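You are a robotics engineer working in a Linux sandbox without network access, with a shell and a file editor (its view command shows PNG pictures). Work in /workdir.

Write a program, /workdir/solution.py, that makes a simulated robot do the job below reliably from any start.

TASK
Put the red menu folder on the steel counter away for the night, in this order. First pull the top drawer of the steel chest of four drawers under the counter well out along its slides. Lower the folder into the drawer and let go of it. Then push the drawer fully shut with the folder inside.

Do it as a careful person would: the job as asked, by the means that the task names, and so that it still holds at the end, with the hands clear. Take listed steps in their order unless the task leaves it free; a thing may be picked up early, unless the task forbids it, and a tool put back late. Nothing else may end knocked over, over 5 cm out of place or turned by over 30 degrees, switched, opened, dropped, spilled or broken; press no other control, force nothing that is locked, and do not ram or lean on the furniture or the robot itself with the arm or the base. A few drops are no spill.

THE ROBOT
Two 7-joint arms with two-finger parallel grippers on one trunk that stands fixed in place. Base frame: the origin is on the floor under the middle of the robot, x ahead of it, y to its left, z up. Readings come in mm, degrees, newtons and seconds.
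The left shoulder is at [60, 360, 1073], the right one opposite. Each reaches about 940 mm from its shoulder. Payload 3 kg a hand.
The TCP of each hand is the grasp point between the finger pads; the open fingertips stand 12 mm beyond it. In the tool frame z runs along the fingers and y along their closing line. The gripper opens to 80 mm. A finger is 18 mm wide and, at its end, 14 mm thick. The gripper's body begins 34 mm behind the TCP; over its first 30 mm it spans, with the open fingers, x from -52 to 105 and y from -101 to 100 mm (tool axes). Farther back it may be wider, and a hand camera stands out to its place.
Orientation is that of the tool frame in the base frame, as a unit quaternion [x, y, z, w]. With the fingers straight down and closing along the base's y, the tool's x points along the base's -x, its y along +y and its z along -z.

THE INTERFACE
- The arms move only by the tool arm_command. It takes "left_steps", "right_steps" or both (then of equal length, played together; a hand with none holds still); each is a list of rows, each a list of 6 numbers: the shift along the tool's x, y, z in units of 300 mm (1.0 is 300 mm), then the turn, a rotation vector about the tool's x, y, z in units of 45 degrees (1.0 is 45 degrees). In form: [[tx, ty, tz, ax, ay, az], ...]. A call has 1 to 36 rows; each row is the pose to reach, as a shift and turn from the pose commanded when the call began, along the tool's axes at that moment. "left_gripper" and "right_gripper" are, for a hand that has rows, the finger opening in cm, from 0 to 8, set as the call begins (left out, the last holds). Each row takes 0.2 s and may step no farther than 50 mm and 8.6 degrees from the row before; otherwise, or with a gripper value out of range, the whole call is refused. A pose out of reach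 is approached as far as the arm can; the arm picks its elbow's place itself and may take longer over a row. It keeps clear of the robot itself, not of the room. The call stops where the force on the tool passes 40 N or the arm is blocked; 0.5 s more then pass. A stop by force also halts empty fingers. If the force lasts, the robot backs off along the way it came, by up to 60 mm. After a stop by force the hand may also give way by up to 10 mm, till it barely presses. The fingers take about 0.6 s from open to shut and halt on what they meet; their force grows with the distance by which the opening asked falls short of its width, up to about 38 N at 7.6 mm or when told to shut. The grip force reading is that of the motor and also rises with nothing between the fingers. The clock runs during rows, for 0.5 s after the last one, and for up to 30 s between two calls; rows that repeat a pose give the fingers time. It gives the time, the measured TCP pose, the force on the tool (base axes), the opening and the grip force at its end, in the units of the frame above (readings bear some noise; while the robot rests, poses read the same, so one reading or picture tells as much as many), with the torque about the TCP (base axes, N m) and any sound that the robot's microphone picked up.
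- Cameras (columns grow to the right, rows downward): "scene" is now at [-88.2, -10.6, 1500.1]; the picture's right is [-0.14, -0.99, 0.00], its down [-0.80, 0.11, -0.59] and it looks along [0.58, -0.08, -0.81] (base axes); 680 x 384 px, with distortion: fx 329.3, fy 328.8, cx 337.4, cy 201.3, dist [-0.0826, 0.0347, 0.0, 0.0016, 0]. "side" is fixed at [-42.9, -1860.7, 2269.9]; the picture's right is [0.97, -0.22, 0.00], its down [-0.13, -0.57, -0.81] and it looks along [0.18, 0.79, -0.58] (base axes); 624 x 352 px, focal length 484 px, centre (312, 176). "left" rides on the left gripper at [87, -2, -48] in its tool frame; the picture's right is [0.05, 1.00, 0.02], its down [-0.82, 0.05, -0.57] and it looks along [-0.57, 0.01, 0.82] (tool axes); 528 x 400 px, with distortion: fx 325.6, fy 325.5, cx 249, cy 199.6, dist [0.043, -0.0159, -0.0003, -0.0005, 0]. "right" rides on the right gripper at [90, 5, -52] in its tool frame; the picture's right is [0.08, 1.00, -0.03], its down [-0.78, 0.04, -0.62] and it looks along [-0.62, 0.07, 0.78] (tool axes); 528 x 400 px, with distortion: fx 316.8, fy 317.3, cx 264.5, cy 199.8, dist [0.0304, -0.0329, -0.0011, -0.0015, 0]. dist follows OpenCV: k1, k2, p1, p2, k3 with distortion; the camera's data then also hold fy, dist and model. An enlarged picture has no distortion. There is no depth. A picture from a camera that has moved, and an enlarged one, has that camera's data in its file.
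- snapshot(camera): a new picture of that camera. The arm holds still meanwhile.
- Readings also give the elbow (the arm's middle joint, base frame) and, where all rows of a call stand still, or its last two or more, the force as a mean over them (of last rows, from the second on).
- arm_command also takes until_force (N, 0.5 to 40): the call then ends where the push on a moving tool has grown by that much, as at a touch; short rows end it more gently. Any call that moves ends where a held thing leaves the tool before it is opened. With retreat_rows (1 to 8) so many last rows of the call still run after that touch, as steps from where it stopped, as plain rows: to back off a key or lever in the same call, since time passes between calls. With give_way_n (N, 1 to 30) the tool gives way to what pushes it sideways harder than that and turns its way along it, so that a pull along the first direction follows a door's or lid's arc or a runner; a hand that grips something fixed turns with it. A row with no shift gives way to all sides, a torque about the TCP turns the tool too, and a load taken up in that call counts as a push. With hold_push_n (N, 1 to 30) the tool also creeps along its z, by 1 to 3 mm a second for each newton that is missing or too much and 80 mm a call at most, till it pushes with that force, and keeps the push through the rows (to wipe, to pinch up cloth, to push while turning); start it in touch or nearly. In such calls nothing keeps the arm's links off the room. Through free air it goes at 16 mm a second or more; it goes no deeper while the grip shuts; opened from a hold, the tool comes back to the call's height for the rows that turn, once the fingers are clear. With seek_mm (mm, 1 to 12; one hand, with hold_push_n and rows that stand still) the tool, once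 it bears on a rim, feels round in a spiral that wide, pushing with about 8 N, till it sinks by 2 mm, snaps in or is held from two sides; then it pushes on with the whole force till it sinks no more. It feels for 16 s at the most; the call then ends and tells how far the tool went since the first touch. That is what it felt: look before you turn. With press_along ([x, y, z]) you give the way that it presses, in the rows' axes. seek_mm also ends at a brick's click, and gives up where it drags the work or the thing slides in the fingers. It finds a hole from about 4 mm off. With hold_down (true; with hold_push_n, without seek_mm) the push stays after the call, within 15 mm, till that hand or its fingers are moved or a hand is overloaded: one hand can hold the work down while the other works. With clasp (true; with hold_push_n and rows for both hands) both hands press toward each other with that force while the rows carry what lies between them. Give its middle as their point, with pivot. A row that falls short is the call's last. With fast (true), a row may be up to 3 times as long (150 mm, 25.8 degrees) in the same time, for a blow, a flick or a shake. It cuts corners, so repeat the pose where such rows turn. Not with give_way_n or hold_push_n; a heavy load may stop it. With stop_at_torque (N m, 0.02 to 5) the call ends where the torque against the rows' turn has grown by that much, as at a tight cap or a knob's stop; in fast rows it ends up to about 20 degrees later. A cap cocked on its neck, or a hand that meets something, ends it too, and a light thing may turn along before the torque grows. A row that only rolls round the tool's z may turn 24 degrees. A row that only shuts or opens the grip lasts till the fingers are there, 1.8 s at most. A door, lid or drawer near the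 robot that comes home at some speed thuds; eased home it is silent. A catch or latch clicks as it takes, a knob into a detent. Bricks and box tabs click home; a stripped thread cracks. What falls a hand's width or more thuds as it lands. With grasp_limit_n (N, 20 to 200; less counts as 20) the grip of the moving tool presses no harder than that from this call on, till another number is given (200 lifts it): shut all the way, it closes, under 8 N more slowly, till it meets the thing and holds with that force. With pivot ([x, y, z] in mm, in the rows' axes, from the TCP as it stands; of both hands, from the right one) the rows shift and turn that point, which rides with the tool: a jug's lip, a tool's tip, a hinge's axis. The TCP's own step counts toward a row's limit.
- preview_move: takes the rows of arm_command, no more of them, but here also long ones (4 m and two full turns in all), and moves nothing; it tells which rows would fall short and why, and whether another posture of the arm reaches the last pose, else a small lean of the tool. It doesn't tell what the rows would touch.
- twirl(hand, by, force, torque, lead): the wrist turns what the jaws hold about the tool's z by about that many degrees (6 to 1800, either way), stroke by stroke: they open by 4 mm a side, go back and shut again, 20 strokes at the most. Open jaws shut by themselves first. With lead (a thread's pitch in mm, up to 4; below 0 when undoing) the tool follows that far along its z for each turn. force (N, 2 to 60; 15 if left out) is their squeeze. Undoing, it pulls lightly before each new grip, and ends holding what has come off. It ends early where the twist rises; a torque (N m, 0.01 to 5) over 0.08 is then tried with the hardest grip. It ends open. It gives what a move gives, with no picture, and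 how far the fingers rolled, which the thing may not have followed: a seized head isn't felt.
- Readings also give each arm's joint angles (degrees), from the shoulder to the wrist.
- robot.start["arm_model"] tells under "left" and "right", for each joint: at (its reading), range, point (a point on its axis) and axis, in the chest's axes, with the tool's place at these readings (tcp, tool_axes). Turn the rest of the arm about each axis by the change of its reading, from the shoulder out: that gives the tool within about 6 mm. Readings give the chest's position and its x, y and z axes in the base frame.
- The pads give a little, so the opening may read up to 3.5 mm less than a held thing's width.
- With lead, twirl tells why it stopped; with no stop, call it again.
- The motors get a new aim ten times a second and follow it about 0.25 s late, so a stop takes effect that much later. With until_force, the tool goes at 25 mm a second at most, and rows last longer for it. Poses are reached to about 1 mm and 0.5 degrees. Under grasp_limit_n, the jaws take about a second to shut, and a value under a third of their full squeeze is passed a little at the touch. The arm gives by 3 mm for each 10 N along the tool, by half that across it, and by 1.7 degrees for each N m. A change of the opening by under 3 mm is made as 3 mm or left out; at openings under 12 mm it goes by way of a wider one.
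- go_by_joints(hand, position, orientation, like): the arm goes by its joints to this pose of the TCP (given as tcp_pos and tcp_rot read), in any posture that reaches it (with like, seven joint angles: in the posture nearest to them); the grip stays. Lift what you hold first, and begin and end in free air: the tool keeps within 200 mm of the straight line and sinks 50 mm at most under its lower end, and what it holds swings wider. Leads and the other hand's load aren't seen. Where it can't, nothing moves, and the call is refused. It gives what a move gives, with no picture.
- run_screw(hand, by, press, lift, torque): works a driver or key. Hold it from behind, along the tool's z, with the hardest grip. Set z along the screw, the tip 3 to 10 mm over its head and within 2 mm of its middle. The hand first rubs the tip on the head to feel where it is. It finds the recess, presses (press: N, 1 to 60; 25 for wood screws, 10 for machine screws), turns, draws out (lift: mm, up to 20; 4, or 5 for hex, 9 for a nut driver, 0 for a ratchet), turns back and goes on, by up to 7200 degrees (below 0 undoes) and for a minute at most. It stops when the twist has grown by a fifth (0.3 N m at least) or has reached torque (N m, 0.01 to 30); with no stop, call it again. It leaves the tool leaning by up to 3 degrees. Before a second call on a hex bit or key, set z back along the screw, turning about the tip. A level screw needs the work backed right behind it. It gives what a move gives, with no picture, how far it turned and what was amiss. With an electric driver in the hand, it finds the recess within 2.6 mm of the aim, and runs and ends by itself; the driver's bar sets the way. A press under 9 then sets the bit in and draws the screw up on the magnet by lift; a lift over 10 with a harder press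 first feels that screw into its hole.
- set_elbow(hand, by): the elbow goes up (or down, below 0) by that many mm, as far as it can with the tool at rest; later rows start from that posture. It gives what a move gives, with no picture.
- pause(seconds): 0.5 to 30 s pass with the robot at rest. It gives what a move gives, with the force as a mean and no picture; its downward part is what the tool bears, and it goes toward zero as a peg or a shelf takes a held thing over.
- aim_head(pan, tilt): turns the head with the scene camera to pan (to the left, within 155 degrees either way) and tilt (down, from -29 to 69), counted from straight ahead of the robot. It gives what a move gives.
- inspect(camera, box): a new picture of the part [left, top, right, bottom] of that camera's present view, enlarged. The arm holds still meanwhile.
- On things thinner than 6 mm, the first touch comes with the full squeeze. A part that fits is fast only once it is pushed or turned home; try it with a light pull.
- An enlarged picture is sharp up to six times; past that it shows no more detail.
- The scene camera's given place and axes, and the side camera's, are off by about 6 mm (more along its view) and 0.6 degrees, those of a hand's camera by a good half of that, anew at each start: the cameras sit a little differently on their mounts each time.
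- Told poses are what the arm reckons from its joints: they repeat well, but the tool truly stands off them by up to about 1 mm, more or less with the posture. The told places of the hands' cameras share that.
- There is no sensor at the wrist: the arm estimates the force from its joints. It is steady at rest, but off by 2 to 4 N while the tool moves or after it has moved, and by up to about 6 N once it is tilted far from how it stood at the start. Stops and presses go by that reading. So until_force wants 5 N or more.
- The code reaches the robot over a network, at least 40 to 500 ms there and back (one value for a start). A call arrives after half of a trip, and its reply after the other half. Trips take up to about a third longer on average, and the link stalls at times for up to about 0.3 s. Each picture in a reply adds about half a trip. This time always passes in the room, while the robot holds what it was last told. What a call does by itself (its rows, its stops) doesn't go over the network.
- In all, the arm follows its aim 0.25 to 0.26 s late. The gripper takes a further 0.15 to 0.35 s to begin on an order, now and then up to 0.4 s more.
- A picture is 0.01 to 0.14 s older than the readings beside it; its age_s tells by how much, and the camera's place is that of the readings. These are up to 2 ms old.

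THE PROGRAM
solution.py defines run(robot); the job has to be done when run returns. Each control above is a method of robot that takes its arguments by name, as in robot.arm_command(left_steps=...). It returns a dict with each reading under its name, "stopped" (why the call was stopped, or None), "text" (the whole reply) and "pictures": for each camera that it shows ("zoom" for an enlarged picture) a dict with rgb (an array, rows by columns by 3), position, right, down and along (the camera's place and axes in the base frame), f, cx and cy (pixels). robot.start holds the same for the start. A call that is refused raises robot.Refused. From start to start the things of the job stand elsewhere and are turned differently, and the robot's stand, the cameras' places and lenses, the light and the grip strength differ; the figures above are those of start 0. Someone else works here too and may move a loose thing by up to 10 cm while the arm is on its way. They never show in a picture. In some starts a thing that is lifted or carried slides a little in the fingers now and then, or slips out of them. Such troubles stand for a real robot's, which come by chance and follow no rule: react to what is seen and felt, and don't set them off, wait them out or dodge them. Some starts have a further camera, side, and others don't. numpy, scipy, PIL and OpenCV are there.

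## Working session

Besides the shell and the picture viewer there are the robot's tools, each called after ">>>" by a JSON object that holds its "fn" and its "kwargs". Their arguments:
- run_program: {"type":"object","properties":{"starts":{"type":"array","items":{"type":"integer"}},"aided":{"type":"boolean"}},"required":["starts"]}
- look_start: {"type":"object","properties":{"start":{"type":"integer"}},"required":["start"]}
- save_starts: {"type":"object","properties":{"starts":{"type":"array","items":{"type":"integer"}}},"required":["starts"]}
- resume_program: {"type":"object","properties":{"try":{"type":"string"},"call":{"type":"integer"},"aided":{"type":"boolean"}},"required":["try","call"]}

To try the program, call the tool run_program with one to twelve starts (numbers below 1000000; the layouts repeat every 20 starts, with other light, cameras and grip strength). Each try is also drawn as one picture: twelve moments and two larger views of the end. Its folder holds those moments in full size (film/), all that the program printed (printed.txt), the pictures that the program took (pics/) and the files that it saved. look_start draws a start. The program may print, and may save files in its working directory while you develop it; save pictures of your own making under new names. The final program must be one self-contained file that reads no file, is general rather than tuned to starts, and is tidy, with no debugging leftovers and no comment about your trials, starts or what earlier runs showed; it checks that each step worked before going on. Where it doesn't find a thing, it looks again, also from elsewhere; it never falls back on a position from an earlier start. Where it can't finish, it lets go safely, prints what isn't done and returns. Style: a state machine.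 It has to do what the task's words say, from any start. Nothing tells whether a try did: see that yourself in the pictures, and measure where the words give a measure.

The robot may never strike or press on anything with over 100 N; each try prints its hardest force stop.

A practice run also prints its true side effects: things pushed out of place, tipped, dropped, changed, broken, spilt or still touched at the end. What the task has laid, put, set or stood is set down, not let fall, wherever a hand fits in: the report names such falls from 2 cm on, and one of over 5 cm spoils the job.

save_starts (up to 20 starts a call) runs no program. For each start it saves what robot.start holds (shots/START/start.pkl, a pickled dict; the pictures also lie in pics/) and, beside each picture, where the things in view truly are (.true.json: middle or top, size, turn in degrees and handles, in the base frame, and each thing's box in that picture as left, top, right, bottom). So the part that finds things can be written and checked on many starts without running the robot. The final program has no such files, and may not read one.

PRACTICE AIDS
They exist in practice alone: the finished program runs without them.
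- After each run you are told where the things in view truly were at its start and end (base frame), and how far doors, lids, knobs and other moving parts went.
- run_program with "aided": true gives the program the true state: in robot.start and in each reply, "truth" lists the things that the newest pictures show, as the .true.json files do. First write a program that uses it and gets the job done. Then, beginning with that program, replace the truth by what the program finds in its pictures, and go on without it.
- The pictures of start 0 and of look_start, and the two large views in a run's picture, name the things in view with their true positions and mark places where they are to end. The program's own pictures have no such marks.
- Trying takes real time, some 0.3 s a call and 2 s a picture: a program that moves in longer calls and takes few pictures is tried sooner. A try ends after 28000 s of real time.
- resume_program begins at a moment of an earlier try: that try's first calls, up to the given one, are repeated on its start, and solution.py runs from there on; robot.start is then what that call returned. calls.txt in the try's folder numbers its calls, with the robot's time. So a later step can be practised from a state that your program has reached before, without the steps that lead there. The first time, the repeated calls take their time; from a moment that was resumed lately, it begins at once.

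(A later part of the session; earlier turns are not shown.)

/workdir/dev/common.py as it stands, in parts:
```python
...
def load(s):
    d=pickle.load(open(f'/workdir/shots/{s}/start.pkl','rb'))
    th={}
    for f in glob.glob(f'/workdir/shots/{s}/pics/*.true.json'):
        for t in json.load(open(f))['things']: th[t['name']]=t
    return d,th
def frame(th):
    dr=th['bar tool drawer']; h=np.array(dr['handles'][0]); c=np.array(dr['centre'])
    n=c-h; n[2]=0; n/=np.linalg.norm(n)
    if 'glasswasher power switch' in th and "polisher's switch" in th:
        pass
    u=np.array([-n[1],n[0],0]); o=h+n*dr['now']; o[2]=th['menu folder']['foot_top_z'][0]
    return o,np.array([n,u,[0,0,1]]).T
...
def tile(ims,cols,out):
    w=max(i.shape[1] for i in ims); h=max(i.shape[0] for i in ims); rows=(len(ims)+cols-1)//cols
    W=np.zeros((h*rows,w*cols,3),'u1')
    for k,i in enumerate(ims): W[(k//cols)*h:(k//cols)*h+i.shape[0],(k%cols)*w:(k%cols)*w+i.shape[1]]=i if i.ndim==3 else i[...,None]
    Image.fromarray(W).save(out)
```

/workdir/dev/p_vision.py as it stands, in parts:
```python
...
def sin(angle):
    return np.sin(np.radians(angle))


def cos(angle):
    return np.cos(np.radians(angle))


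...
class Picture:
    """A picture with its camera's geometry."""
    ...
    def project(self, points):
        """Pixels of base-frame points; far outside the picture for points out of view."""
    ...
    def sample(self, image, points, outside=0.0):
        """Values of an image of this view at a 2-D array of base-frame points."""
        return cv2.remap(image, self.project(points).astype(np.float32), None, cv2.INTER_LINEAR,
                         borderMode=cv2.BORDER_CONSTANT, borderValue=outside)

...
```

```bash
cd /workdir; ls runs/*; ls runs/008_start3/pics runs/002_start0/pics runs/004_start0/pics; cat runs/008_start3/printed.txt | cut -c1-300; cat shots/0/pics/000_scene.true.json | head -c 3000
```

```text
runs/002_start0:
calls.txt
film
film.png
pics
printed.txt
solution.py

runs/004_start0:
calls.txt
film
film.png
pics
printed.txt
solution.py

runs/005_start0:
calls.txt
film
film.png
pics
printed.txt
solution.py

runs/006_start0:
calls.txt
film
film.png
pics
printed.txt
solution.py

runs/007_start0:
calls.txt
film
film.png
pics
printed.txt
solution.py

runs/008_start3:
calls.txt
film
film.png
pics
printed.txt
solution.py
runs/002_start0/pics:
000_left.json
000_left.png
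000_right.json
000_right.png
000_scene.json
000_scene.png
000_side.json
000_side.png
001_zoom.json
001_zoom.png
003_left.json
003_left.png
006_left.json
006_left.png
009_left.json
009_left.png
016_scene.json
016_scene.png
017_side.json
017_side.png
023_right.json
023_right.png
024_scene.json
024_scene.png

runs/004_start0/pics:
000_left.json
000_left.png
000_right.json
000_right.png
000_scene.json
000_scene.png
000_side.json
000_side.png
018_scene.json
018_scene.png
019_zoom.json
019_zoom.png
020_side.json
020_side.png
022_right.json
022_right.png
025_right.json
025_right.png
027_right.json
027_right.png
033_right.json
033_right.png

runs/008_start3/pics:
000_left.json
000_left.png
000_right.json
000_right.png
000_scene.json
000_scene.png
000_side.json
000_side.png
005_scene.json
005_scene.png
008_right.json
008_right.png
013_scene.json
013_scene.png
015_scene.json
015_scene.png
017_scene.json
017_scene.png
019_scene.json
019_scene.png
021_scene.json
021_scene.png
023_scene.json
023_scene.png
025_right.json
025_right.png
park left t 2.4 p [ 399.4  380.3 1200.1] err [-0.6  0.3  0.1] 0.2 F [ 0.2 -2.4 -1. ] T [30. -1. -9.] w 80.2 gf 0.1 q [  7. -40.  -7. 136.  -5.  84.   2.] stop None [] []
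park right t 5.2 p [ 400.3 -380.4 1199.2] err [ 0.3 -0.4 -0.8] 0.0 F [ 1.1 -0.6  0.5] T [ 26.  31. -24.] w 80.2 gf 0.0 q [  2. -40.  -4. 136.  -2.  83.  -1.] stop None [] []
    0 [('menu', array([ 242., -165.,   10.]), 109.0)]
survey right t 11.6 p [ 737.  -116.1 1099.8] err [0.7 0.4 0.2] 0.2 F [-1.4 -1.9 -0.4] T [  2. -36. -11.] w 80.2 gf 0.0 q [   7.   16.   14.  106.  -25.   26. -148.] stop None [] []
above right t 14.0 p [ 858.8 -132.8  920.3] err [-0.1 -0.3  0.7] 0.2 F [-1.7  0.1 -0.7] T [ -1. -31. -26.] w 80.2 gf 0.0 q [   4.   52.   17.   72.  -23.   34. -165.] stop None [] []
touch right t 17.0 p [ 858.8 -132.6  896.6] err [-0.1 -0.1 12. ] 0.1 F [-1.5 -0.6  0.8] T [  9. -21.  -8.] w 80.2 gf 0.0 q [   4.   54.   16.   72.  -24.   32. -164.] stop stopped in row 12 (right hand): the force on the tool changed by as much as was asked; the commanded pose now lies on the row's 
press right t 18.4 p [ 859.  -132.5  896.5] err [ 0.2  0.1 -0.1] 0.3 F [-5.1 -2.2 10.6] T [ 13. -11.  -4.] w 80.2 gf 0.1 q [   4.   54.   16.   72.  -24.   32. -164.] stop None [] []
    1 [('menu', array([ 242., -165.,   10.]), 109.0), ('high', array([  66., -354.,   72.]), -65.0)]
drag right t 21.4 p [ 809.5 -130.2  896.3] err [ 1.1  0.1 -0.2] 0.3 F [-1.3 -2.9 10.1] T [63. -1. -2.] w 79.8 gf 0.1 q [  10.   44.    8.   87.  -27.   27. -144.] stop None [] []
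    2 [('menu', array([ 192., -169.,   10.]), 98.0), ('high', array([  66., -354.,   72.]), -65.0)]
drag right t 24.1 p [ 759.8 -135.3  896.3] err [-0.   0.7  0. ] 0.2 F [ 1.5 -1.5  8.9] T [ 37.   7. -12.] w 79.8 gf 0.1 q [  11.   36.    7.  100.  -30.   21. -139.] stop None [] []
    3 [('menu', array([ 142., -168.,   10.]), 98.0), ('high', array([  66., -354.,   72.]), -65.0)]
drag right t 27.1 p [ 720.4 -140.7  896.3] err [ 0.3 -0.8  0. ] 0.3 F [3.8 1.  8.2] T [ 11. -13. -33.] w 79.8 gf 0.0 q [   1.   32.   16.  111.  -30.   14. -156.] stop None [] []
    4 [('menu', array([ 108., -157.,   10.]), 108.0), ('high', array([  66., -354.,   72.]), -65.0)]
twist right t 29.9 p [ 719.4 -140.   896.1] err [-1.   0.7 -0.2] 0.8 F [-7.6 -4.2 20.9] T [68. 16.  3.] w 79.8 gf 0.1 q [   7.   31.   10.  110.  -31.   16. -144.] stop None [] []
    5 [('menu', array([ 109., -157.,   10.]), 108.0), ('high', array([  66., -354.,   72.]), -65.0)]
up right t 31.2 p [ 719. -141.  936.] err [ -0.4  -1.  -10.1] 1.0 F [-1.7 -0.9  0.6] T [ 13. -12. -15.] w 80.2 gf 0.1 q [   5.   27.   13.  111.  -28.   21. -147.] stop None [] []
    6 [('menu', array([ 109., -157.,   10.]), 108.0), ('high', array([  66., -354.,   72.]), -65.0)]
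survey right t 33.2 p [ 737.1 -116.3 1099.8] err [0.8 0.2 0.2] 0.5 F [-0.7 -0.9 -0.9] T [ 10. -29. -18.] w 80.2 gf 0.2 q [   5.   16.   16.  106.  -26.   27. -147.] stop None [] []
{"time_s": 0.0, "things": [{"name": "bar tool drawer", "centre": [827.0, 85.0, 704.0], "handles": [[602.0, 67.0, 727.0]], "moves": "slides", "axis": [-1.0, -0.08, 0.0], "now": 26.9, "shut_open": [0.0, 484.0], "box": [168, 128, 373, 199]}, {"name": "menu folder", "centre": [761.0, -19.0, 871.0], "size": [299.0, 200.0, 20.0], "yaw": 5.0, "tilt": 0, "foot_top_z": [860.0, 881.0], "box": [262, 69, 342, 142]}, {"name": "highball glass", "centre": [736.0, -253.0, 933.0], "size": [64.0, 64.0, 145.0], "yaw": -79.0, "tilt": 0, "foot_top_z": [860.0, 1005.0], "box": [365, 55, 391, 109]}, {"name": "polisher's switch", "centre": [667.0, 203.0, 903.0], "handles": [[659.0, 202.0, 899.0]], "moves": "turns", "axis": [-0.08, 1.0, 0.0], "pivot": [682.0, 204.0, 910.0], "now": -0.0, "shut_open": [0.0, 50.0], "box": [219, 116, 224, 125]}, {"name": "tumbler", "centre": [820.0, -296.0, 913.0], "size": [78.0, 78.0, 105.0], "yaw": 130.0, "tilt": 0, "foot_top_z": [860.0, 966.0], "box": [373, 51, 399, 93]}, {"name": "beer glass", "centre": [762.0, -413.0, 935.0], "size": [80.0, 80.0, 150.0], "yaw": 77.0, "tilt": 0, "foot_top_z": [860.0, 1011.0], "box": [412, 44, 447, 101]}, {"name": "polishing brush", "centre": [792.0, 213.0, 1034.0], "moves": "turns", "axis": [0.0, 0.0, 1.0], "pivot": [792.0, 213.0, 960.0], "now": 0.0, "shut_open": [0.0, 360.0], "box": [192, 26, 222, 81]}, {"name": "glasswasher power switch", "centre": [698.0, -304.0, 767.0], "handles": [[690.0, -305.0, 771.0]], "moves": "turns", "axis": [-0.08, 1.0, 0.0], "pivot": [713.0, -303.0, 760.0], "now": 50.0, "shut_open": [0.0, 50.0]}, {"name": "glasswasher programme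 dial", "centre": [711.0, -404.0, 760.0], "handles": [[704.0, -404.0, 760.0]], "moves": "turns", "axis": [1.0, 0.08, 0.0], "pivot": [721.0, -403.0, 760.0], "now": -0.0, "shut_open": [0.0, 90.0], "box": [411, 123, 422, 135]}, {"name": "orange", "centre": [805.0, -548.0, 895.0], "size": [74.0, 74.0, 69.0], "yaw": 104.0, "tilt": 0, "foot_top_z": [860.0, 930.0], "box": [447, 64, 471, 86]}]}
```

View /workdir/start0/pics/000_scene.png

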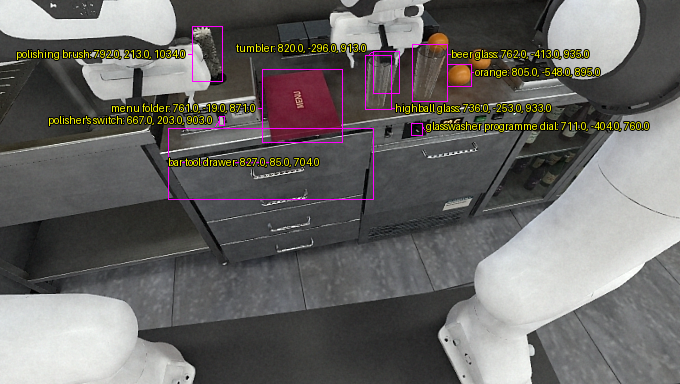

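View /workdir/start0/pics/000_side.png

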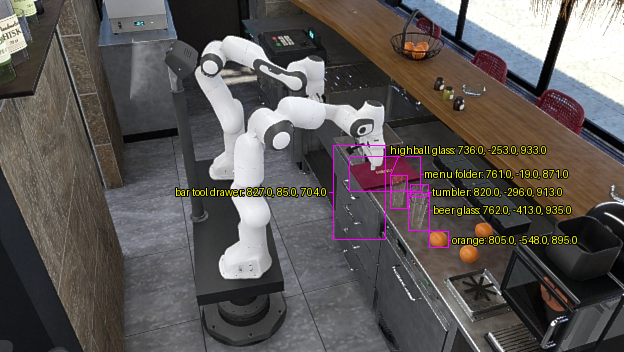

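```bash
cd /workdir; cat dev/mont.py; python dev/mont.py /tmp/m1.png 3 runs/002_start0/pics/003_left.png runs/002_start0/pics/006_left.png runs/002_start0/pics/009_left.png runs/008_start3/pics/008_right.png runs/008_start3/pics/025_right.png runs/008_start3/pics/005_scene.png; cat dev/e1.py; cat runs/002_start0/printed.txt | cut -c1-330
```

```text
import sys
from PIL import Image
out,cols=sys.argv[1],int(sys.argv[2]); ims=[Image.open(f).convert('RGB') for f in sys.argv[3:]]
w=max(i.width for i in ims); h=max(i.height for i in ims); rows=(len(ims)+cols-1)//cols
W=Image.new('RGB',(w*cols,h*rows))
for k,i in enumerate(ims): W.paste(i,((k%cols)*w,(k//cols)*h))
if W.width>1600: W=W.resize((1600,W.height*1600//W.width),Image.LANCZOS)
W.save(out)
def run(robot):
    import os; print(os.getcwd(), os.listdir('.'))
    th=truth(robot.start); o,F=frame(th); n,u,z=F.T
    h=np.array(th['bar tool drawer']['handles'][0])
    robot.inspect(camera='scene',box=[150,40,400,270])
    L=Arm(robot,'left'); Rr=Arm(robot,'right')
    def ori(t,side=-1):
        t=np.radians(t); return tool(n*np.cos(t)-z*np.sin(t),u*side)
    r=L.joints(h-n*150+z*100,ori(25),[60,55,-20,115,-125,50,-90],'pre'); print(r['text'])
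    robot.snapshot(camera='left')
    r=L.to(h-n*70,ori(15),grip=40,tag='near'); print(r['text'], r.keys())
    robot.snapshot(camera='left')
    L.to(h+n*2,step=15,tag='at')
    L.to(L.p,grip=0,hold=3,tag='grip')
    robot.snapshot(camera='left')
    L.to(L.p-n*100,step=15,tag='pull')
    L.to(L.p-n*100,ori(40),step=15,turn=3,tag='pull')
    L.to(L.p-n*100,step=15,tag='pull')
    L.to(L.p-n*50,step=15,tag='pull')
    robot.snapshot(camera='scene')
    robot.snapshot(camera='side')
    L.to(L.p,grip=40,hold=3,tag='open')
    L.to(L.p-L.R[:,2]*30,tag='back')
    L.to(L.p+z*200+n*50,tag='up')
    Rr.to(o-n*250-u*50+z*250,tag='look')
    robot.snapshot(camera='right')
    robot.snapshot(camera='scene')
/workdir/runs/002_start0 ['.link', 'solution.py', 'printed.txt', 'pics']
pre left t 3.8 p [452.   55.  826.7] err [-0.5 -0.  -0.3] 0.2 F [ 1.2  2.3 -1. ] T [-28.  13. -59.] w 79.9 gf 0.0 q [  74.   23.  -22.  142. -114.   49. -103.] stop None [] []
time: 3.8
left_tcp_pos: [452.0, 55.0, 826.7]
left_tcp_rot: [0.62, -0.573, 0.363, -0.394]
left_wrist_force: [1.2, 2.3, -1.0]
left_ft_torque: [-0.28, 0.13, -0.59]
left_gripper_width: 79.9
left_finger_force: 0.0
left_joint angles: [73.7, 23.4, -22.4, 141.6, -114.4, 49.3, -102.6]
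left_elbow: [145.0, 181.1, 1333.0]
right_tcp_pos: [605.7, -200.7, 1086.3]
right_tcp_rot: [0.0, 1.0, 0.0, 0.0]
right_wrist_force: [-0.6, 0.2, 0.1]
right_ft_torque: [-0.16, -0.02, -0.16]
right_gripper_width: 79.9
right_finger_force: 0.1
right_joint angles: [11.6, 2.9, 4.7, 112.6, -0.2, 64.5, 16.4]
right_elbow: [155.2, -333.9, 1384.1]
chest position: [-0.1, 0.1, 1073.0]
chest axes: [[1.0, 0.0, 0.0], [0.0, 1.0, 0.0], [0.0, 0.0, 1.0]]
head pan, tilt: [-7.9, 54.0]
near left t 5.7 p [531.7  61.7 726.9] err [-0.5  0.3 -0.1] 0.2 F [-0.7  2.5 -1.2] T [-29.  11. -63.] w 39.9 gf 0.1 q [  68.   49.  -21.  124. -120.   57.  -89.] stop None [] []
time: 5.7
left_tcp_pos: [531.7, 61.7, 726.9]
left_tcp_rot: [0.583, -0.539, 0.412, -0.446]
left_wrist_force: [-0.7, 2.5, -1.2]
left_ft_torque: [-0.29, 0.11, -0.63]
left_gripper_width: 39.9
left_finger_force: 0.1
left_joint angles: [68.2, 49.4, -20.8, 124.0, -120.3, 57.1, -89.2]
left_elbow: [194.9, 100.9, 1220.0]
right_tcp_pos: [605.6, -200.6, 1086.5]
right_tcp_rot: [0.0, 1.0, 0.0, 0.0]
right_wrist_force: [0.2, 0.9, 0.3]
right_ft_torque: [-0.24, -0.09, -0.2]
right_gripper_width: 79.9
right_finger_force: 0.1
right_joint angles: [11.6, 2.9, 4.7, 112.6, -0.2, 64.4, 16.4]
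right_elbow: [155.2, -333.9, 1384.1]
left joints allow a turn about the tool's z of: [140.0, -220.0]
chest position: [-0.3, 0.1, 1073.0]
chest axes: [[1.0, 0.0, 0.0002], [0.0, 1.0, 0.0], [-0.0002, 0.0, 1.0]]
head pan, tilt: [-7.9, 54.0] dict_keys(['stopped', 'text', 'time', 'left_tcp_pos', 'left_tcp_rot', 'left_wrist_force', 'left_ft_torque', 'left_gripper_width', 'left_finger_force', 'left_joint angles', 'left_elbow', 'right_tcp_pos', 'right_tcp_rot', 'right_wrist_force', 'right_ft_torque', 'right_gripper_width', 'right_finger_forc
at left t 7.7 p [604.   67.  726.8] err [ 0.  -0.2 -0.2] 0.1 F [ 0.2  3.2 -1.1] T [-37.   4. -80.] w 39.9 gf 0.1 q [  62.   54.  -23.  114. -125.   52.  -91.] stop None [] []
grip left t 9.6 p [604.   67.1 726.9] err [ 0.  -0.1 -0.1] 0.2 F [ 0.2  3.5 -0.8] T [-50.   2. -96.] w 11.6 gf 38.1 q [  62.   54.  -23.  114. -125.   52.  -91.] stop None [] []
pull left t 11.8 p [504.  59. 727.] err [-0.3 -0.2  0. ] 0.0 F [ 0.3  1.  -1.4] T [-16. -16. -67.] w 11.6 gf 37.8 q [  70.   48.  -19.  127. -118.   60.  -89.] stop None [] []
pull left t 14.3 p [404.4  51.1 726.9] err [-0.2 -0.1 -0.1] 0.4 F [-0.9  0.4 -0.6] T [-35.  -6. -41.] w 11.9 gf 37.7 q [  68.   35.  -16.  137. -115.   38.  -96.] stop None [] []
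pull left t 16.3 p [316.4  43.8 726.9] err [11.5  0.6 -0.1] 0.4 F [-0.2  2.1 -1.1] T [-41.  -5. -41.] w 11.9 gf 38.3 q [  74.   32.  -10.  144. -105.   44.  -95.] stop None [] []
pull left t 17.2 p [316.4  43.8 726.9] err [61.3  4.6 -0.1] 0.4 F [-0.3  2.7 -1.1] T [-73.   1. -48.] w 11.9 gf 38.0 q [  74.   32.  -10.  144. -105.   44.  -95.] stop None [] []
open left t 19.6 p [316.4  43.9 726.9] err [61.3  4.7 -0.1] 0.3 F [-0.6  2.4 -1. ] T [-42.   5. -48.] w 39.9 gf 0.1 q [  74.   31.  -10.  144. -106.   44.  -95.] stop None [] []
back left t 20.5 p [316.4  43.9 726.9] err [ 84.2   6.5 -19.4] 0.3 F [-0.6  2.5 -0.9] T [-43.   5. -48.] w 39.9 gf 0.0 q [  74.   31.  -10.  144. -106.   44.  -95.] stop None [] []
up left t 22.5 p [366.3  48.7 926.3] err [ 84.3   7.3 -20. ] 0.2 F [-0.6  2.1 -1.1] T [-34.   3. -50.] w 39.9 gf 0.1 q [  69.   -6.  -14.  154.  -91.   42. -133.] stop None [] []
look right t 25.2 p [ 383.7   -0.9 1109.6] err [ 0.1 -0.3  0. ] 0.2 F [0.4 0.3 0.3] T [-20.  -6. -27.] w 79.9 gf 0.1 q [ 25. -14.  21. 127.   5.  66.  44.] stop None [] []
```

View /tmp/m1.png

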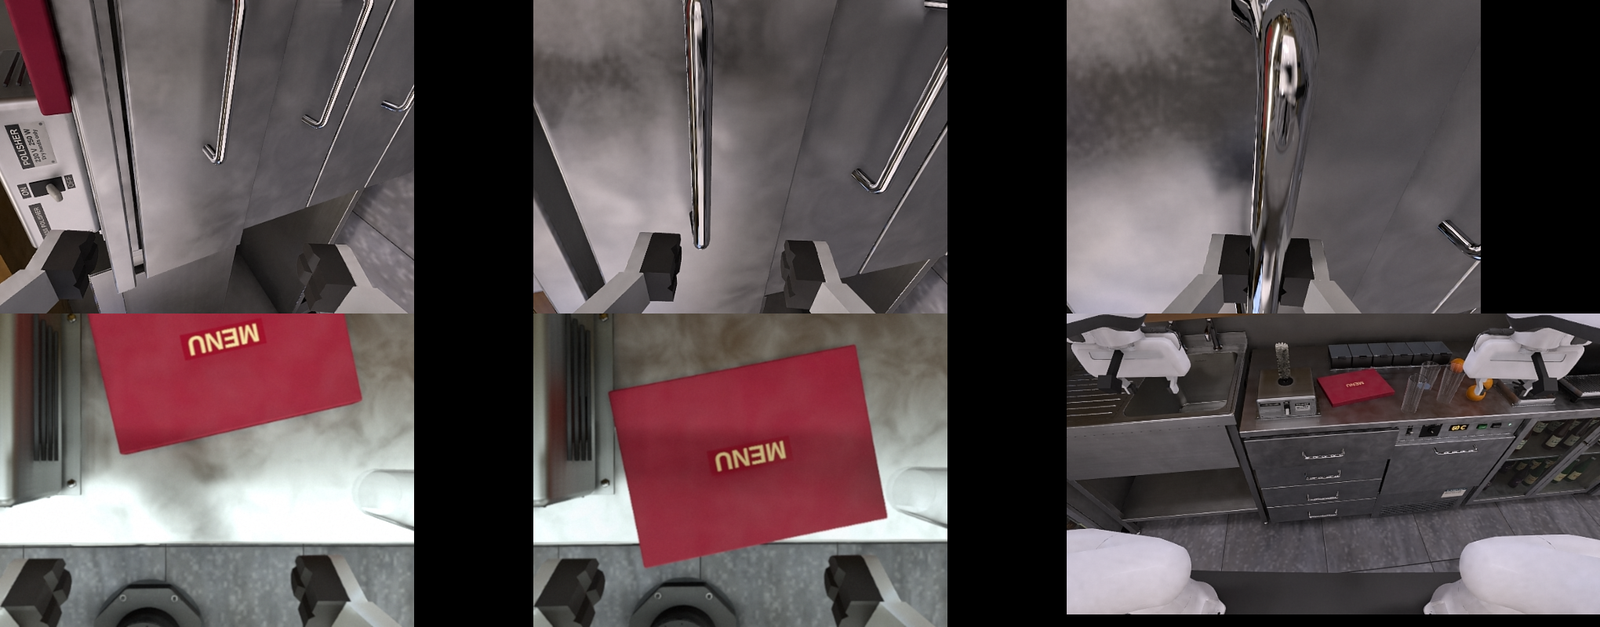

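```bash
cd /workdir/dev; cat > a6.py <<'E'
from common import *
np.set_printoptions(precision=1,suppress=True,linewidth=200)
d,th=load(0); print(d['arm_model']['right']['range']); print(d.keys()); print(d['pictures']['left'].keys())
for s in range(20):
    d,th=load(s); o,F=frame(th); f=th['menu folder']; yaw=np.degrees(np.arctan2(F[1,0],F[0,0]))
    g=[(k[:4],((np.array(t['centre'])-o)@F)[:2].round().tolist()) for k,t in th.items() if k in('highball glass','tumbler','beer glass')]
    print(s,o,'%.1f'%yaw,'hz',th['bar tool drawer']['handles'][0][2]-o[2],'s',th['bar tool drawer']['now'],'F',((np.array(f['centre'])-o)@F)[:2].round(),'%.0f'%((f['yaw']-yaw+90)%180-90),f['size'],g,np.array(d['left_tcp_pos']).round(),np.array(d['right_tcp_pos']).round())
E
python a6.py; cd ..; python dev/mont.py /tmp/m1.png 2 runs/008_start3/pics/013_scene.png runs/008_start3/pics/019_scene.png runs/004_start0/pics/018_scene.png runs/004_start0/pics/022_right.png
```

```text
[[-164.0, 164.0], [-99.0, 99.0], [-164.0, 164.0], [6.0, 174.0], [-164.0, 164.0], [-33.0, 179.0], [-209.0, 119.0]]
dict_keys(['stopped', 'text', 'time', 'left_tcp_pos', 'left_tcp_rot', 'left_wrist_force', 'left_ft_torque', 'left_gripper_width', 'left_finger_force', 'left_joint angles', 'left_elbow', 'right_tcp_pos', 'right_tcp_rot', 'right_wrist_force', 'right_ft_torque', 'right_gripper_width', 'right_finger_force', 'right_joint angles', 'right_elbow', 'chest position', 'chest axes', 'head pan, tilt', 'pictures', 'arm_model'])
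dict_keys(['position', 'right', 'down', 'along', 'f', 'cx', 'cy', 'fy', 'dist', 'model', 'age_s', 'rgb'])
0 [628.8  69.1 860. ] 4.6 hz -133.0 s 26.9 F [125. -98.] 0 [299.0, 200.0, 20.0] [('high', [81.0, -330.0]), ('tumb', [161.0, -379.0]), ('beer', [94.0, -491.0])] [ 465.  241. 1114.] [ 606. -201. 1086.]
1 [736. 151. 869.] 4.3 hz -133.0 s 0.0 F [ 127. -101.] -0 [277.0, 206.0, 21.0] [('high', [102.0, -334.0])] [ 585.  362. 1122.] [ 596.  -96. 1171.]
2 [661. -51. 863.] 1.3 hz -132.0 s 0.0 F [ 195. -145.] -19 [289.0, 206.0, 21.0] [('beer', [73.0, -550.0]), ('high', [172.0, -404.0])] [ 594.  167. 1092.] [ 508. -366. 1065.]
3 [661.7   5.7 860. ] 6.6 hz -133.0 s 31.9 F [ 242. -165.] -78 [284.0, 203.0, 21.0] [('high', [66.0, -354.0]), ('beer', [121.0, -528.0])] [ 506.  186. 1069.] [ 579. -285. 1159.]
4 [655.1  -6.5 850. ] 3.3 hz -132.0 s 77.2 F [ 130. -110.] -0 [289.0, 210.0, 21.0] [('high', [104.0, -321.0]), ('beer', [60.0, -491.0]), ('tumb', [185.0, -471.0])] [ 538.  183. 1076.] [ 504. -308. 1077.]
5 [ 686.1 -117.1  856. ] -4.3 hz -133.0 s 54.3 F [142. -95.] 0 [281.0, 194.0, 21.0] [('high', [96.0, -393.0])] [ 406.   60. 1094.] [ 438. -290. 1109.]
6 [ 660.7 -115.4  870. ] -4.6 hz -133.0 s 29.8 F [ 198. -131.] 2 [283.0, 197.0, 21.0] [('high', [139.0, -386.0]), ('beer', [176.0, -484.0])] [ 572.  148. 1135.] [ 559. -362. 1150.]
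7 [710.5  21.1 867. ] 1.3 hz -133.0 s 96.5 F [ 144. -107.] 3 [290.0, 204.0, 21.0] [('high', [79.0, -363.0]), ('beer', [157.0, -509.0]), ('tumb', [226.0, -400.0])] [ 535.  172. 1160.] [ 642. -248. 1067.]
8 [665.  18. 854.] 1.0 hz -132.0 s 0.0 F [126. -97.] -0 [279.0, 199.0, 21.0] [('high', [82.0, -352.0]), ('beer', [54.0, -543.0]), ('tumb', [206.0, -360.0])] [ 625.  311. 1127.] [ 546. -272. 1122.]
9 [637.8 -10.8 858. ] -43.0 hz -133.0 s 61.3 F [ 212. -135.] 15 [279.0, 206.0, 22.0] [('high', [69.0, -321.0]), ('beer', [91.0, -484.0]), ('tumb', [220.0, -368.0])] [ 513.  202. 1057.] [ 483. -227. 1121.]
10 [671.  -7. 865.] -41.9 hz -133.0 s 0.0 F [ 214. -163.] -5 [282.0, 208.0, 22.0] [('high', [89.0, -333.0]), ('beer', [191.0, -512.0]), ('tumb', [319.0, -457.0])] [ 624.  249. 1099.] [ 624. -242. 1077.]
11 [690.1 -28.3 857. ] -0.5 hz -133.0 s 35.1 F [ 139. -153.] -5 [279.0, 208.0, 21.0] [('high', [105.0, -351.0])] [ 561.  197. 1109.] [ 555. -264. 1151.]
12 [664.  130.5 855. ] 3.5 hz -133.0 s 56.1 F [ 213. -122.] 2 [297.0, 204.0, 21.0] [('high', [74.0, -373.0]), ('tumb', [169.0, -400.0]), ('beer', [110.0, -543.0])] [ 452.  344. 1150.] [ 593. -128. 1127.]
13 [665.1  18.5 863. ] 2.8 hz -133.0 s 31.1 F [205. -99.] 0 [281.0, 201.0, 21.0] [('high', [91.0, -354.0]), ('beer', [136.0, -482.0])] [ 538.  184. 1092.] [ 602. -313. 1071.]
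14 [682. -43. 858.] -44.1 hz -133.0 s 0.0 F [ 218. -175.] 15 [289.0, 198.0, 21.0] [('high', [126.0, -382.0]), ('tumb', [242.0, -415.0]), ('beer', [55.0, -567.0])] [ 590.  222. 1128.] [ 536. -238. 1134.]
15 [767.   9. 857.] -5.1 hz -133.0 s 0.0 F [ 142. -153.] -14 [284.0, 209.0, 21.0] [('high', [152.0, -324.0]), ('beer', [196.0, -451.0])] [ 586.  162. 1124.] [ 616. -216. 1109.]
16 [701.4 104.6 851. ] -2.3 hz -133.0 s 60.4 F [ 165. -143.] 19 [291.0, 198.0, 22.0] [('high', [88.0, -351.0]), ('beer', [98.0, -545.0]), ('tumb', [256.0, -392.0])] [ 481.  306. 1090.] [ 654. -234. 1082.]
17 [622.8 -98.8 856. ] -2.8 hz -132.0 s 76.9 F [ 183. -142.] -19 [284.0, 204.0, 20.0] [('high', [134.0, -343.0]), ('tumb', [203.0, -430.0]), ('beer', [168.0, -561.0])] [ 407.   57. 1097.] [ 493. -348. 1079.]
18 [688.   0. 858.] 1.0 hz -133.0 s 0.0 F [152. -99.] -0 [292.0, 201.0, 21.0] [('high', [101.0, -412.0]), ('beer', [82.0, -529.0])] [ 594.  203. 1134.] [ 507. -295. 1068.]
19 [677.4 -54.4 867. ] -0.5 hz -133.0 s 47.4 F [ 162. -119.] 6 [283.0, 200.0, 21.0] [('high', [58.0, -365.0]), ('beer', [128.0, -493.0])] [ 674.  134. 1129.] [ 471. -304. 1074.]
```

View /tmp/m1.png

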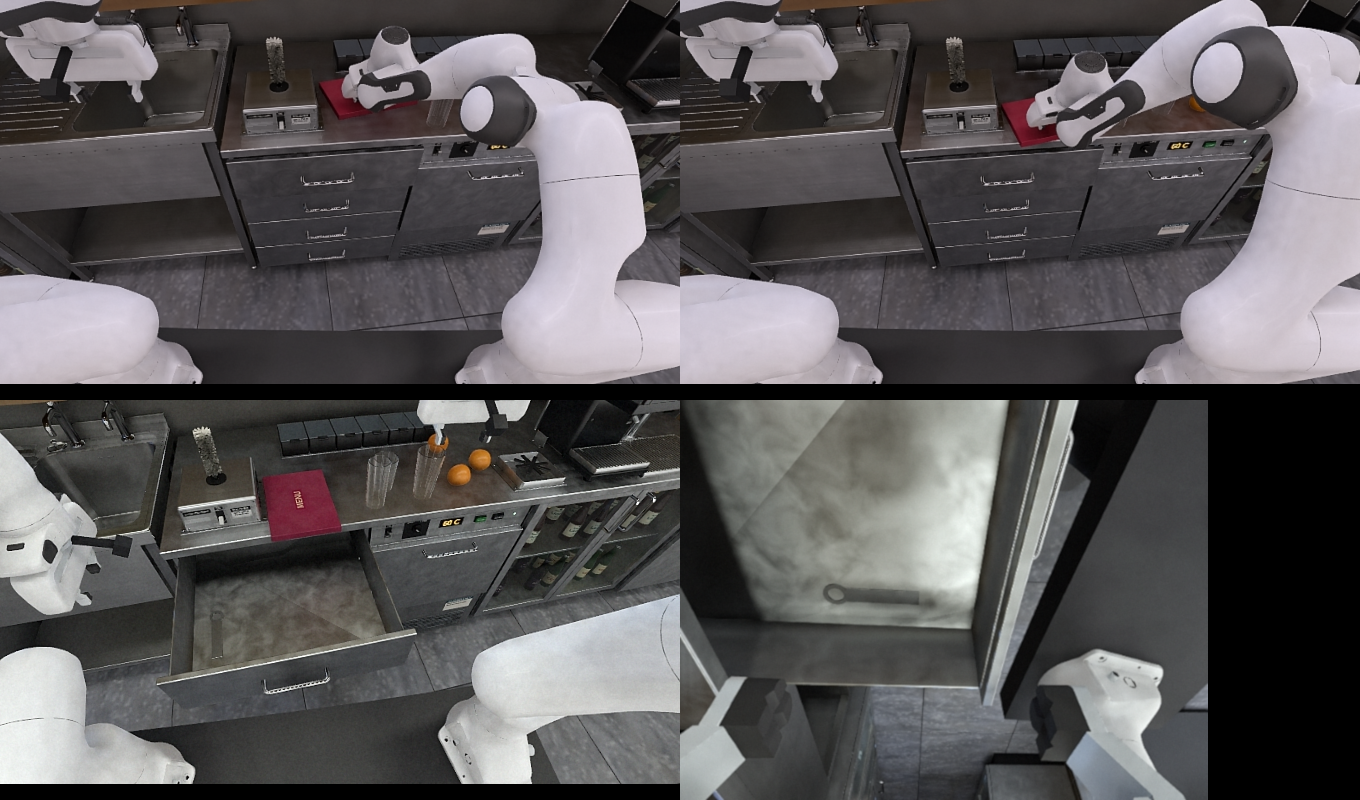

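```bash
cd /workdir/dev; cat > a7.py <<'E'
from common import *
from p_vision import Picture
np.set_printoptions(precision=2,suppress=True,linewidth=200)
ims=[]
for s in range(40):
    d,th=load(s); f=th['menu folder']; out=[]
    for cam in ('scene','left','right'):
        p=Picture(d['pictures'][cam]); a=np.radians(f['yaw']); e=np.array([np.cos(a),np.sin(a),0]); g=np.array([-e[1],e[0],0])
        c=np.array(f['centre'])+[0,0,10]
        P=c+np.linspace(-120,120,20)[:,None,None]*e+np.linspace(-80,80,14)[None,:,None]*g
        v=p.sample(p.rgb,P).reshape(-1,3); v=v[(v[:,0]>1.4*v[:,1]+5)]
        if len(v)>30:
            m=np.median(v,0); out.append('%s %s red %.2f or %.2f'%(cam,m.round(),(m[0]-m[1])/(m[0]+m[1]+10),(m[1]-m[2])/(m[0]-m[1])))
        if cam=='scene' and s<20 :
            r,g_,b=cv2.GaussianBlur(p.rgb,(0,0),0.7).transpose(2,0,1)
            red=np.clip((r-g_-np.maximum(g_-b,0)*1.5)/(r+g_+20),0,1)
            x,y=p.project(c[None])[0].astype(int); x=np.clip(x,150,530); y=np.clip(y,70,300)
            ims+=[p.rgb[y-70:y+70,x-100:x+100].astype('u1'),(red[y-70:y+70,x-100:x+100]*400).clip(0,255).astype('u1')]
    print(s,' | '.join(out))
tile(ims,8,'/tmp/m1.png')
E
python a7.py
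```

```text
0 scene [110.  35.  54.] red 0.48 or -0.25 | left [124.  29.  47.] red 0.58 or -0.19 | right [118.  33.  59.] red 0.53 or -0.31
1 scene [114.  38.  47.] red 0.47 or -0.12 | left [121.  48.  57.] red 0.41 or -0.12 | right [125.  47.  60.] red 0.43 or -0.16
2 scene [115.  43.  53.] red 0.43 or -0.14 | left [120.  52.  53.] red 0.38 or -0.02 | right [141.  49.  47.] red 0.46 or 0.02
3 scene [123.  32.  49.] red 0.55 or -0.19 | right [158.  40.  60.] red 0.56 or -0.16
4 scene [123.  46.  64.] red 0.43 or -0.23 | left [149.  56.  84.] red 0.43 or -0.30 | right [136.  49.  74.] red 0.45 or -0.29
5 scene [110.  36.  50.] red 0.47 or -0.18 | left [130.  44.  68.] red 0.47 or -0.28 | right [114.  36.  51.] red 0.49 or -0.20
6 scene [100.  40.  42.] red 0.40 or -0.04 | left [106.  42.  45.] red 0.41 or -0.05 | right [117.  43.  40.] red 0.44 or 0.04
7 scene [131.  44.  59.] red 0.47 or -0.18 | left [137.  43.  67.] red 0.50 or -0.25 | right [141.  45.  72.] red 0.49 or -0.29
8 scene [107.  43.  48.] red 0.40 or -0.09 | left [132.  52.  51.] red 0.41 or 0.01 | right [121.  49.  50.] red 0.40 or -0.01
9 scene [132.  43.  59.] red 0.48 or -0.18 | right [131.  50.  62.] red 0.42 or -0.15
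10 scene [109.  37.  56.] red 0.46 or -0.26 | right [129.  40.  52.] red 0.50 or -0.14
11 scene [122.  44.  51.] red 0.45 or -0.10 | right [143.  41.  55.] red 0.53 or -0.14
12 scene [115.  40.  40.] red 0.46 or -0.01 | left [112.  50.  48.] red 0.36 or 0.04 | right [125.  47.  47.] red 0.43 or -0.00
13 scene [128.  47.  68.] red 0.44 or -0.26 | left [125.  50.  61.] red 0.40 or -0.15 | right [152.  59.  76.] red 0.42 or -0.19
14 scene [99. 29. 49.] red 0.51 or -0.29 | right [126.  37.  54.] red 0.52 or -0.19
15 scene [111.  43.  52.] red 0.41 or -0.13 | left [140.  56.  46.] red 0.41 or 0.11 | right [119.  49.  51.] red 0.39 or -0.03
16 scene [119.  31.  55.] red 0.55 or -0.28 | right [110.  33.  57.] red 0.50 or -0.32
17 scene [112.  33.  57.] red 0.51 or -0.30 | left [103.  28.  50.] red 0.53 or -0.29 | right [104.  31.  47.] red 0.50 or -0.22
18 scene [143.  42.  40.] red 0.52 or 0.01 | left [130.  46.  52.] red 0.45 or -0.07 | right [148.  46.  48.] red 0.50 or -0.02
19 scene [111.  40.  52.] red 0.44 or -0.17 | left [128.  45.  58.] red 0.46 or -0.16 | right [143.  48.  59.] red 0.47 or -0.12
20 scene [122.  32.  33.] red 0.55 or -0.01 | left [144.  44.  55.] red 0.51 or -0.11 | right [156.  51.  53.] red 0.48 or -0.02
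21 scene [113.  37.  46.] red 0.47 or -0.11 | left [197.  68.  88.] red 0.47 or -0.15 | right [150.  49.  69.] red 0.48 or -0.20
22 scene [116.  44.  51.] red 0.42 or -0.10 | right [117.  44.  47.] red 0.43 or -0.04
23 scene [131.  43.  53.] red 0.48 or -0.11 | left [128.  48.  54.] red 0.43 or -0.07 | right [141.  46.  62.] red 0.48 or -0.17
24 scene [115.  43.  44.] red 0.43 or -0.01 | left [121.  55.  56.] red 0.35 or -0.00 | right [123.  52.  52.] red 0.38 or 0.01
25 scene [124.  28.  55.] red 0.60 or -0.29 | left [139.  43.  60.] red 0.50 or -0.17 | right [155.  40.  68.] red 0.56 or -0.25
26 scene [119.  40.  52.] red 0.47 or -0.15 | left [131.  50.  57.] red 0.42 or -0.08 | right [141.  52.  49.] red 0.44 or 0.03
27 scene [103.  31.  50.] red 0.50 or -0.26 | left [121.  37.  56.] red 0.50 or -0.23 | right [115.  32.  54.] red 0.53 or -0.26
28 scene [124.  37.  50.] red 0.51 or -0.15 | left [130.  37.  56.] red 0.53 or -0.21 | right [128.  32.  44.] red 0.56 or -0.13
29 scene [124.  40.  57.] red 0.48 or -0.20 | right [143.  40.  68.] red 0.53 or -0.27
30 scene [128.  31.  53.] red 0.57 or -0.22 | right [120.  35.  48.] red 0.52 or -0.15
31 scene [121.  48.  62.] red 0.41 or -0.19 | left [129.  44.  56.] red 0.47 or -0.15 | right [153.  47.  69.] red 0.51 or -0.21
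32 scene [100.  40.  39.] red 0.40 or 0.01 | left [123.  40.  48.] red 0.48 or -0.09 | right [125.  43.  40.] red 0.46 or 0.03
33 scene [110.  44.  41.] red 0.40 or 0.05 | left [100.  36.  33.] red 0.44 or 0.04 | right [114.  38.  42.] red 0.46 or -0.05
34 scene [122.  32.  35.] red 0.55 or -0.03 | right [121.  40.  54.] red 0.48 or -0.17
35 scene [133.  39.  44.] red 0.51 or -0.05 | left [118.  38.  42.] red 0.49 or -0.05 | right [115.  34.  28.] red 0.51 or 0.07
36 scene [111.  40.  44.] red 0.44 or -0.05 | left [113.  45.  38.] red 0.40 or 0.10 | right [121.  44.  41.] red 0.44 or 0.04
37 scene [142.  35.  51.] red 0.57 or -0.15 | left [152.  38.  61.] red 0.57 or -0.21 | right [138.  39.  60.] red 0.53 or -0.21
38 scene [127.  41.  46.] red 0.48 or -0.06 | left [104.  39.  39.] red 0.43 or -0.00 | right [116.  42.  45.] red 0.44 or -0.04
39 scene [124.  52.  44.] red 0.39 or 0.11 | left [147.  57.  64.] red 0.42 or -0.08 | right [120.  41.  40.] red 0.47 or 0.01
```

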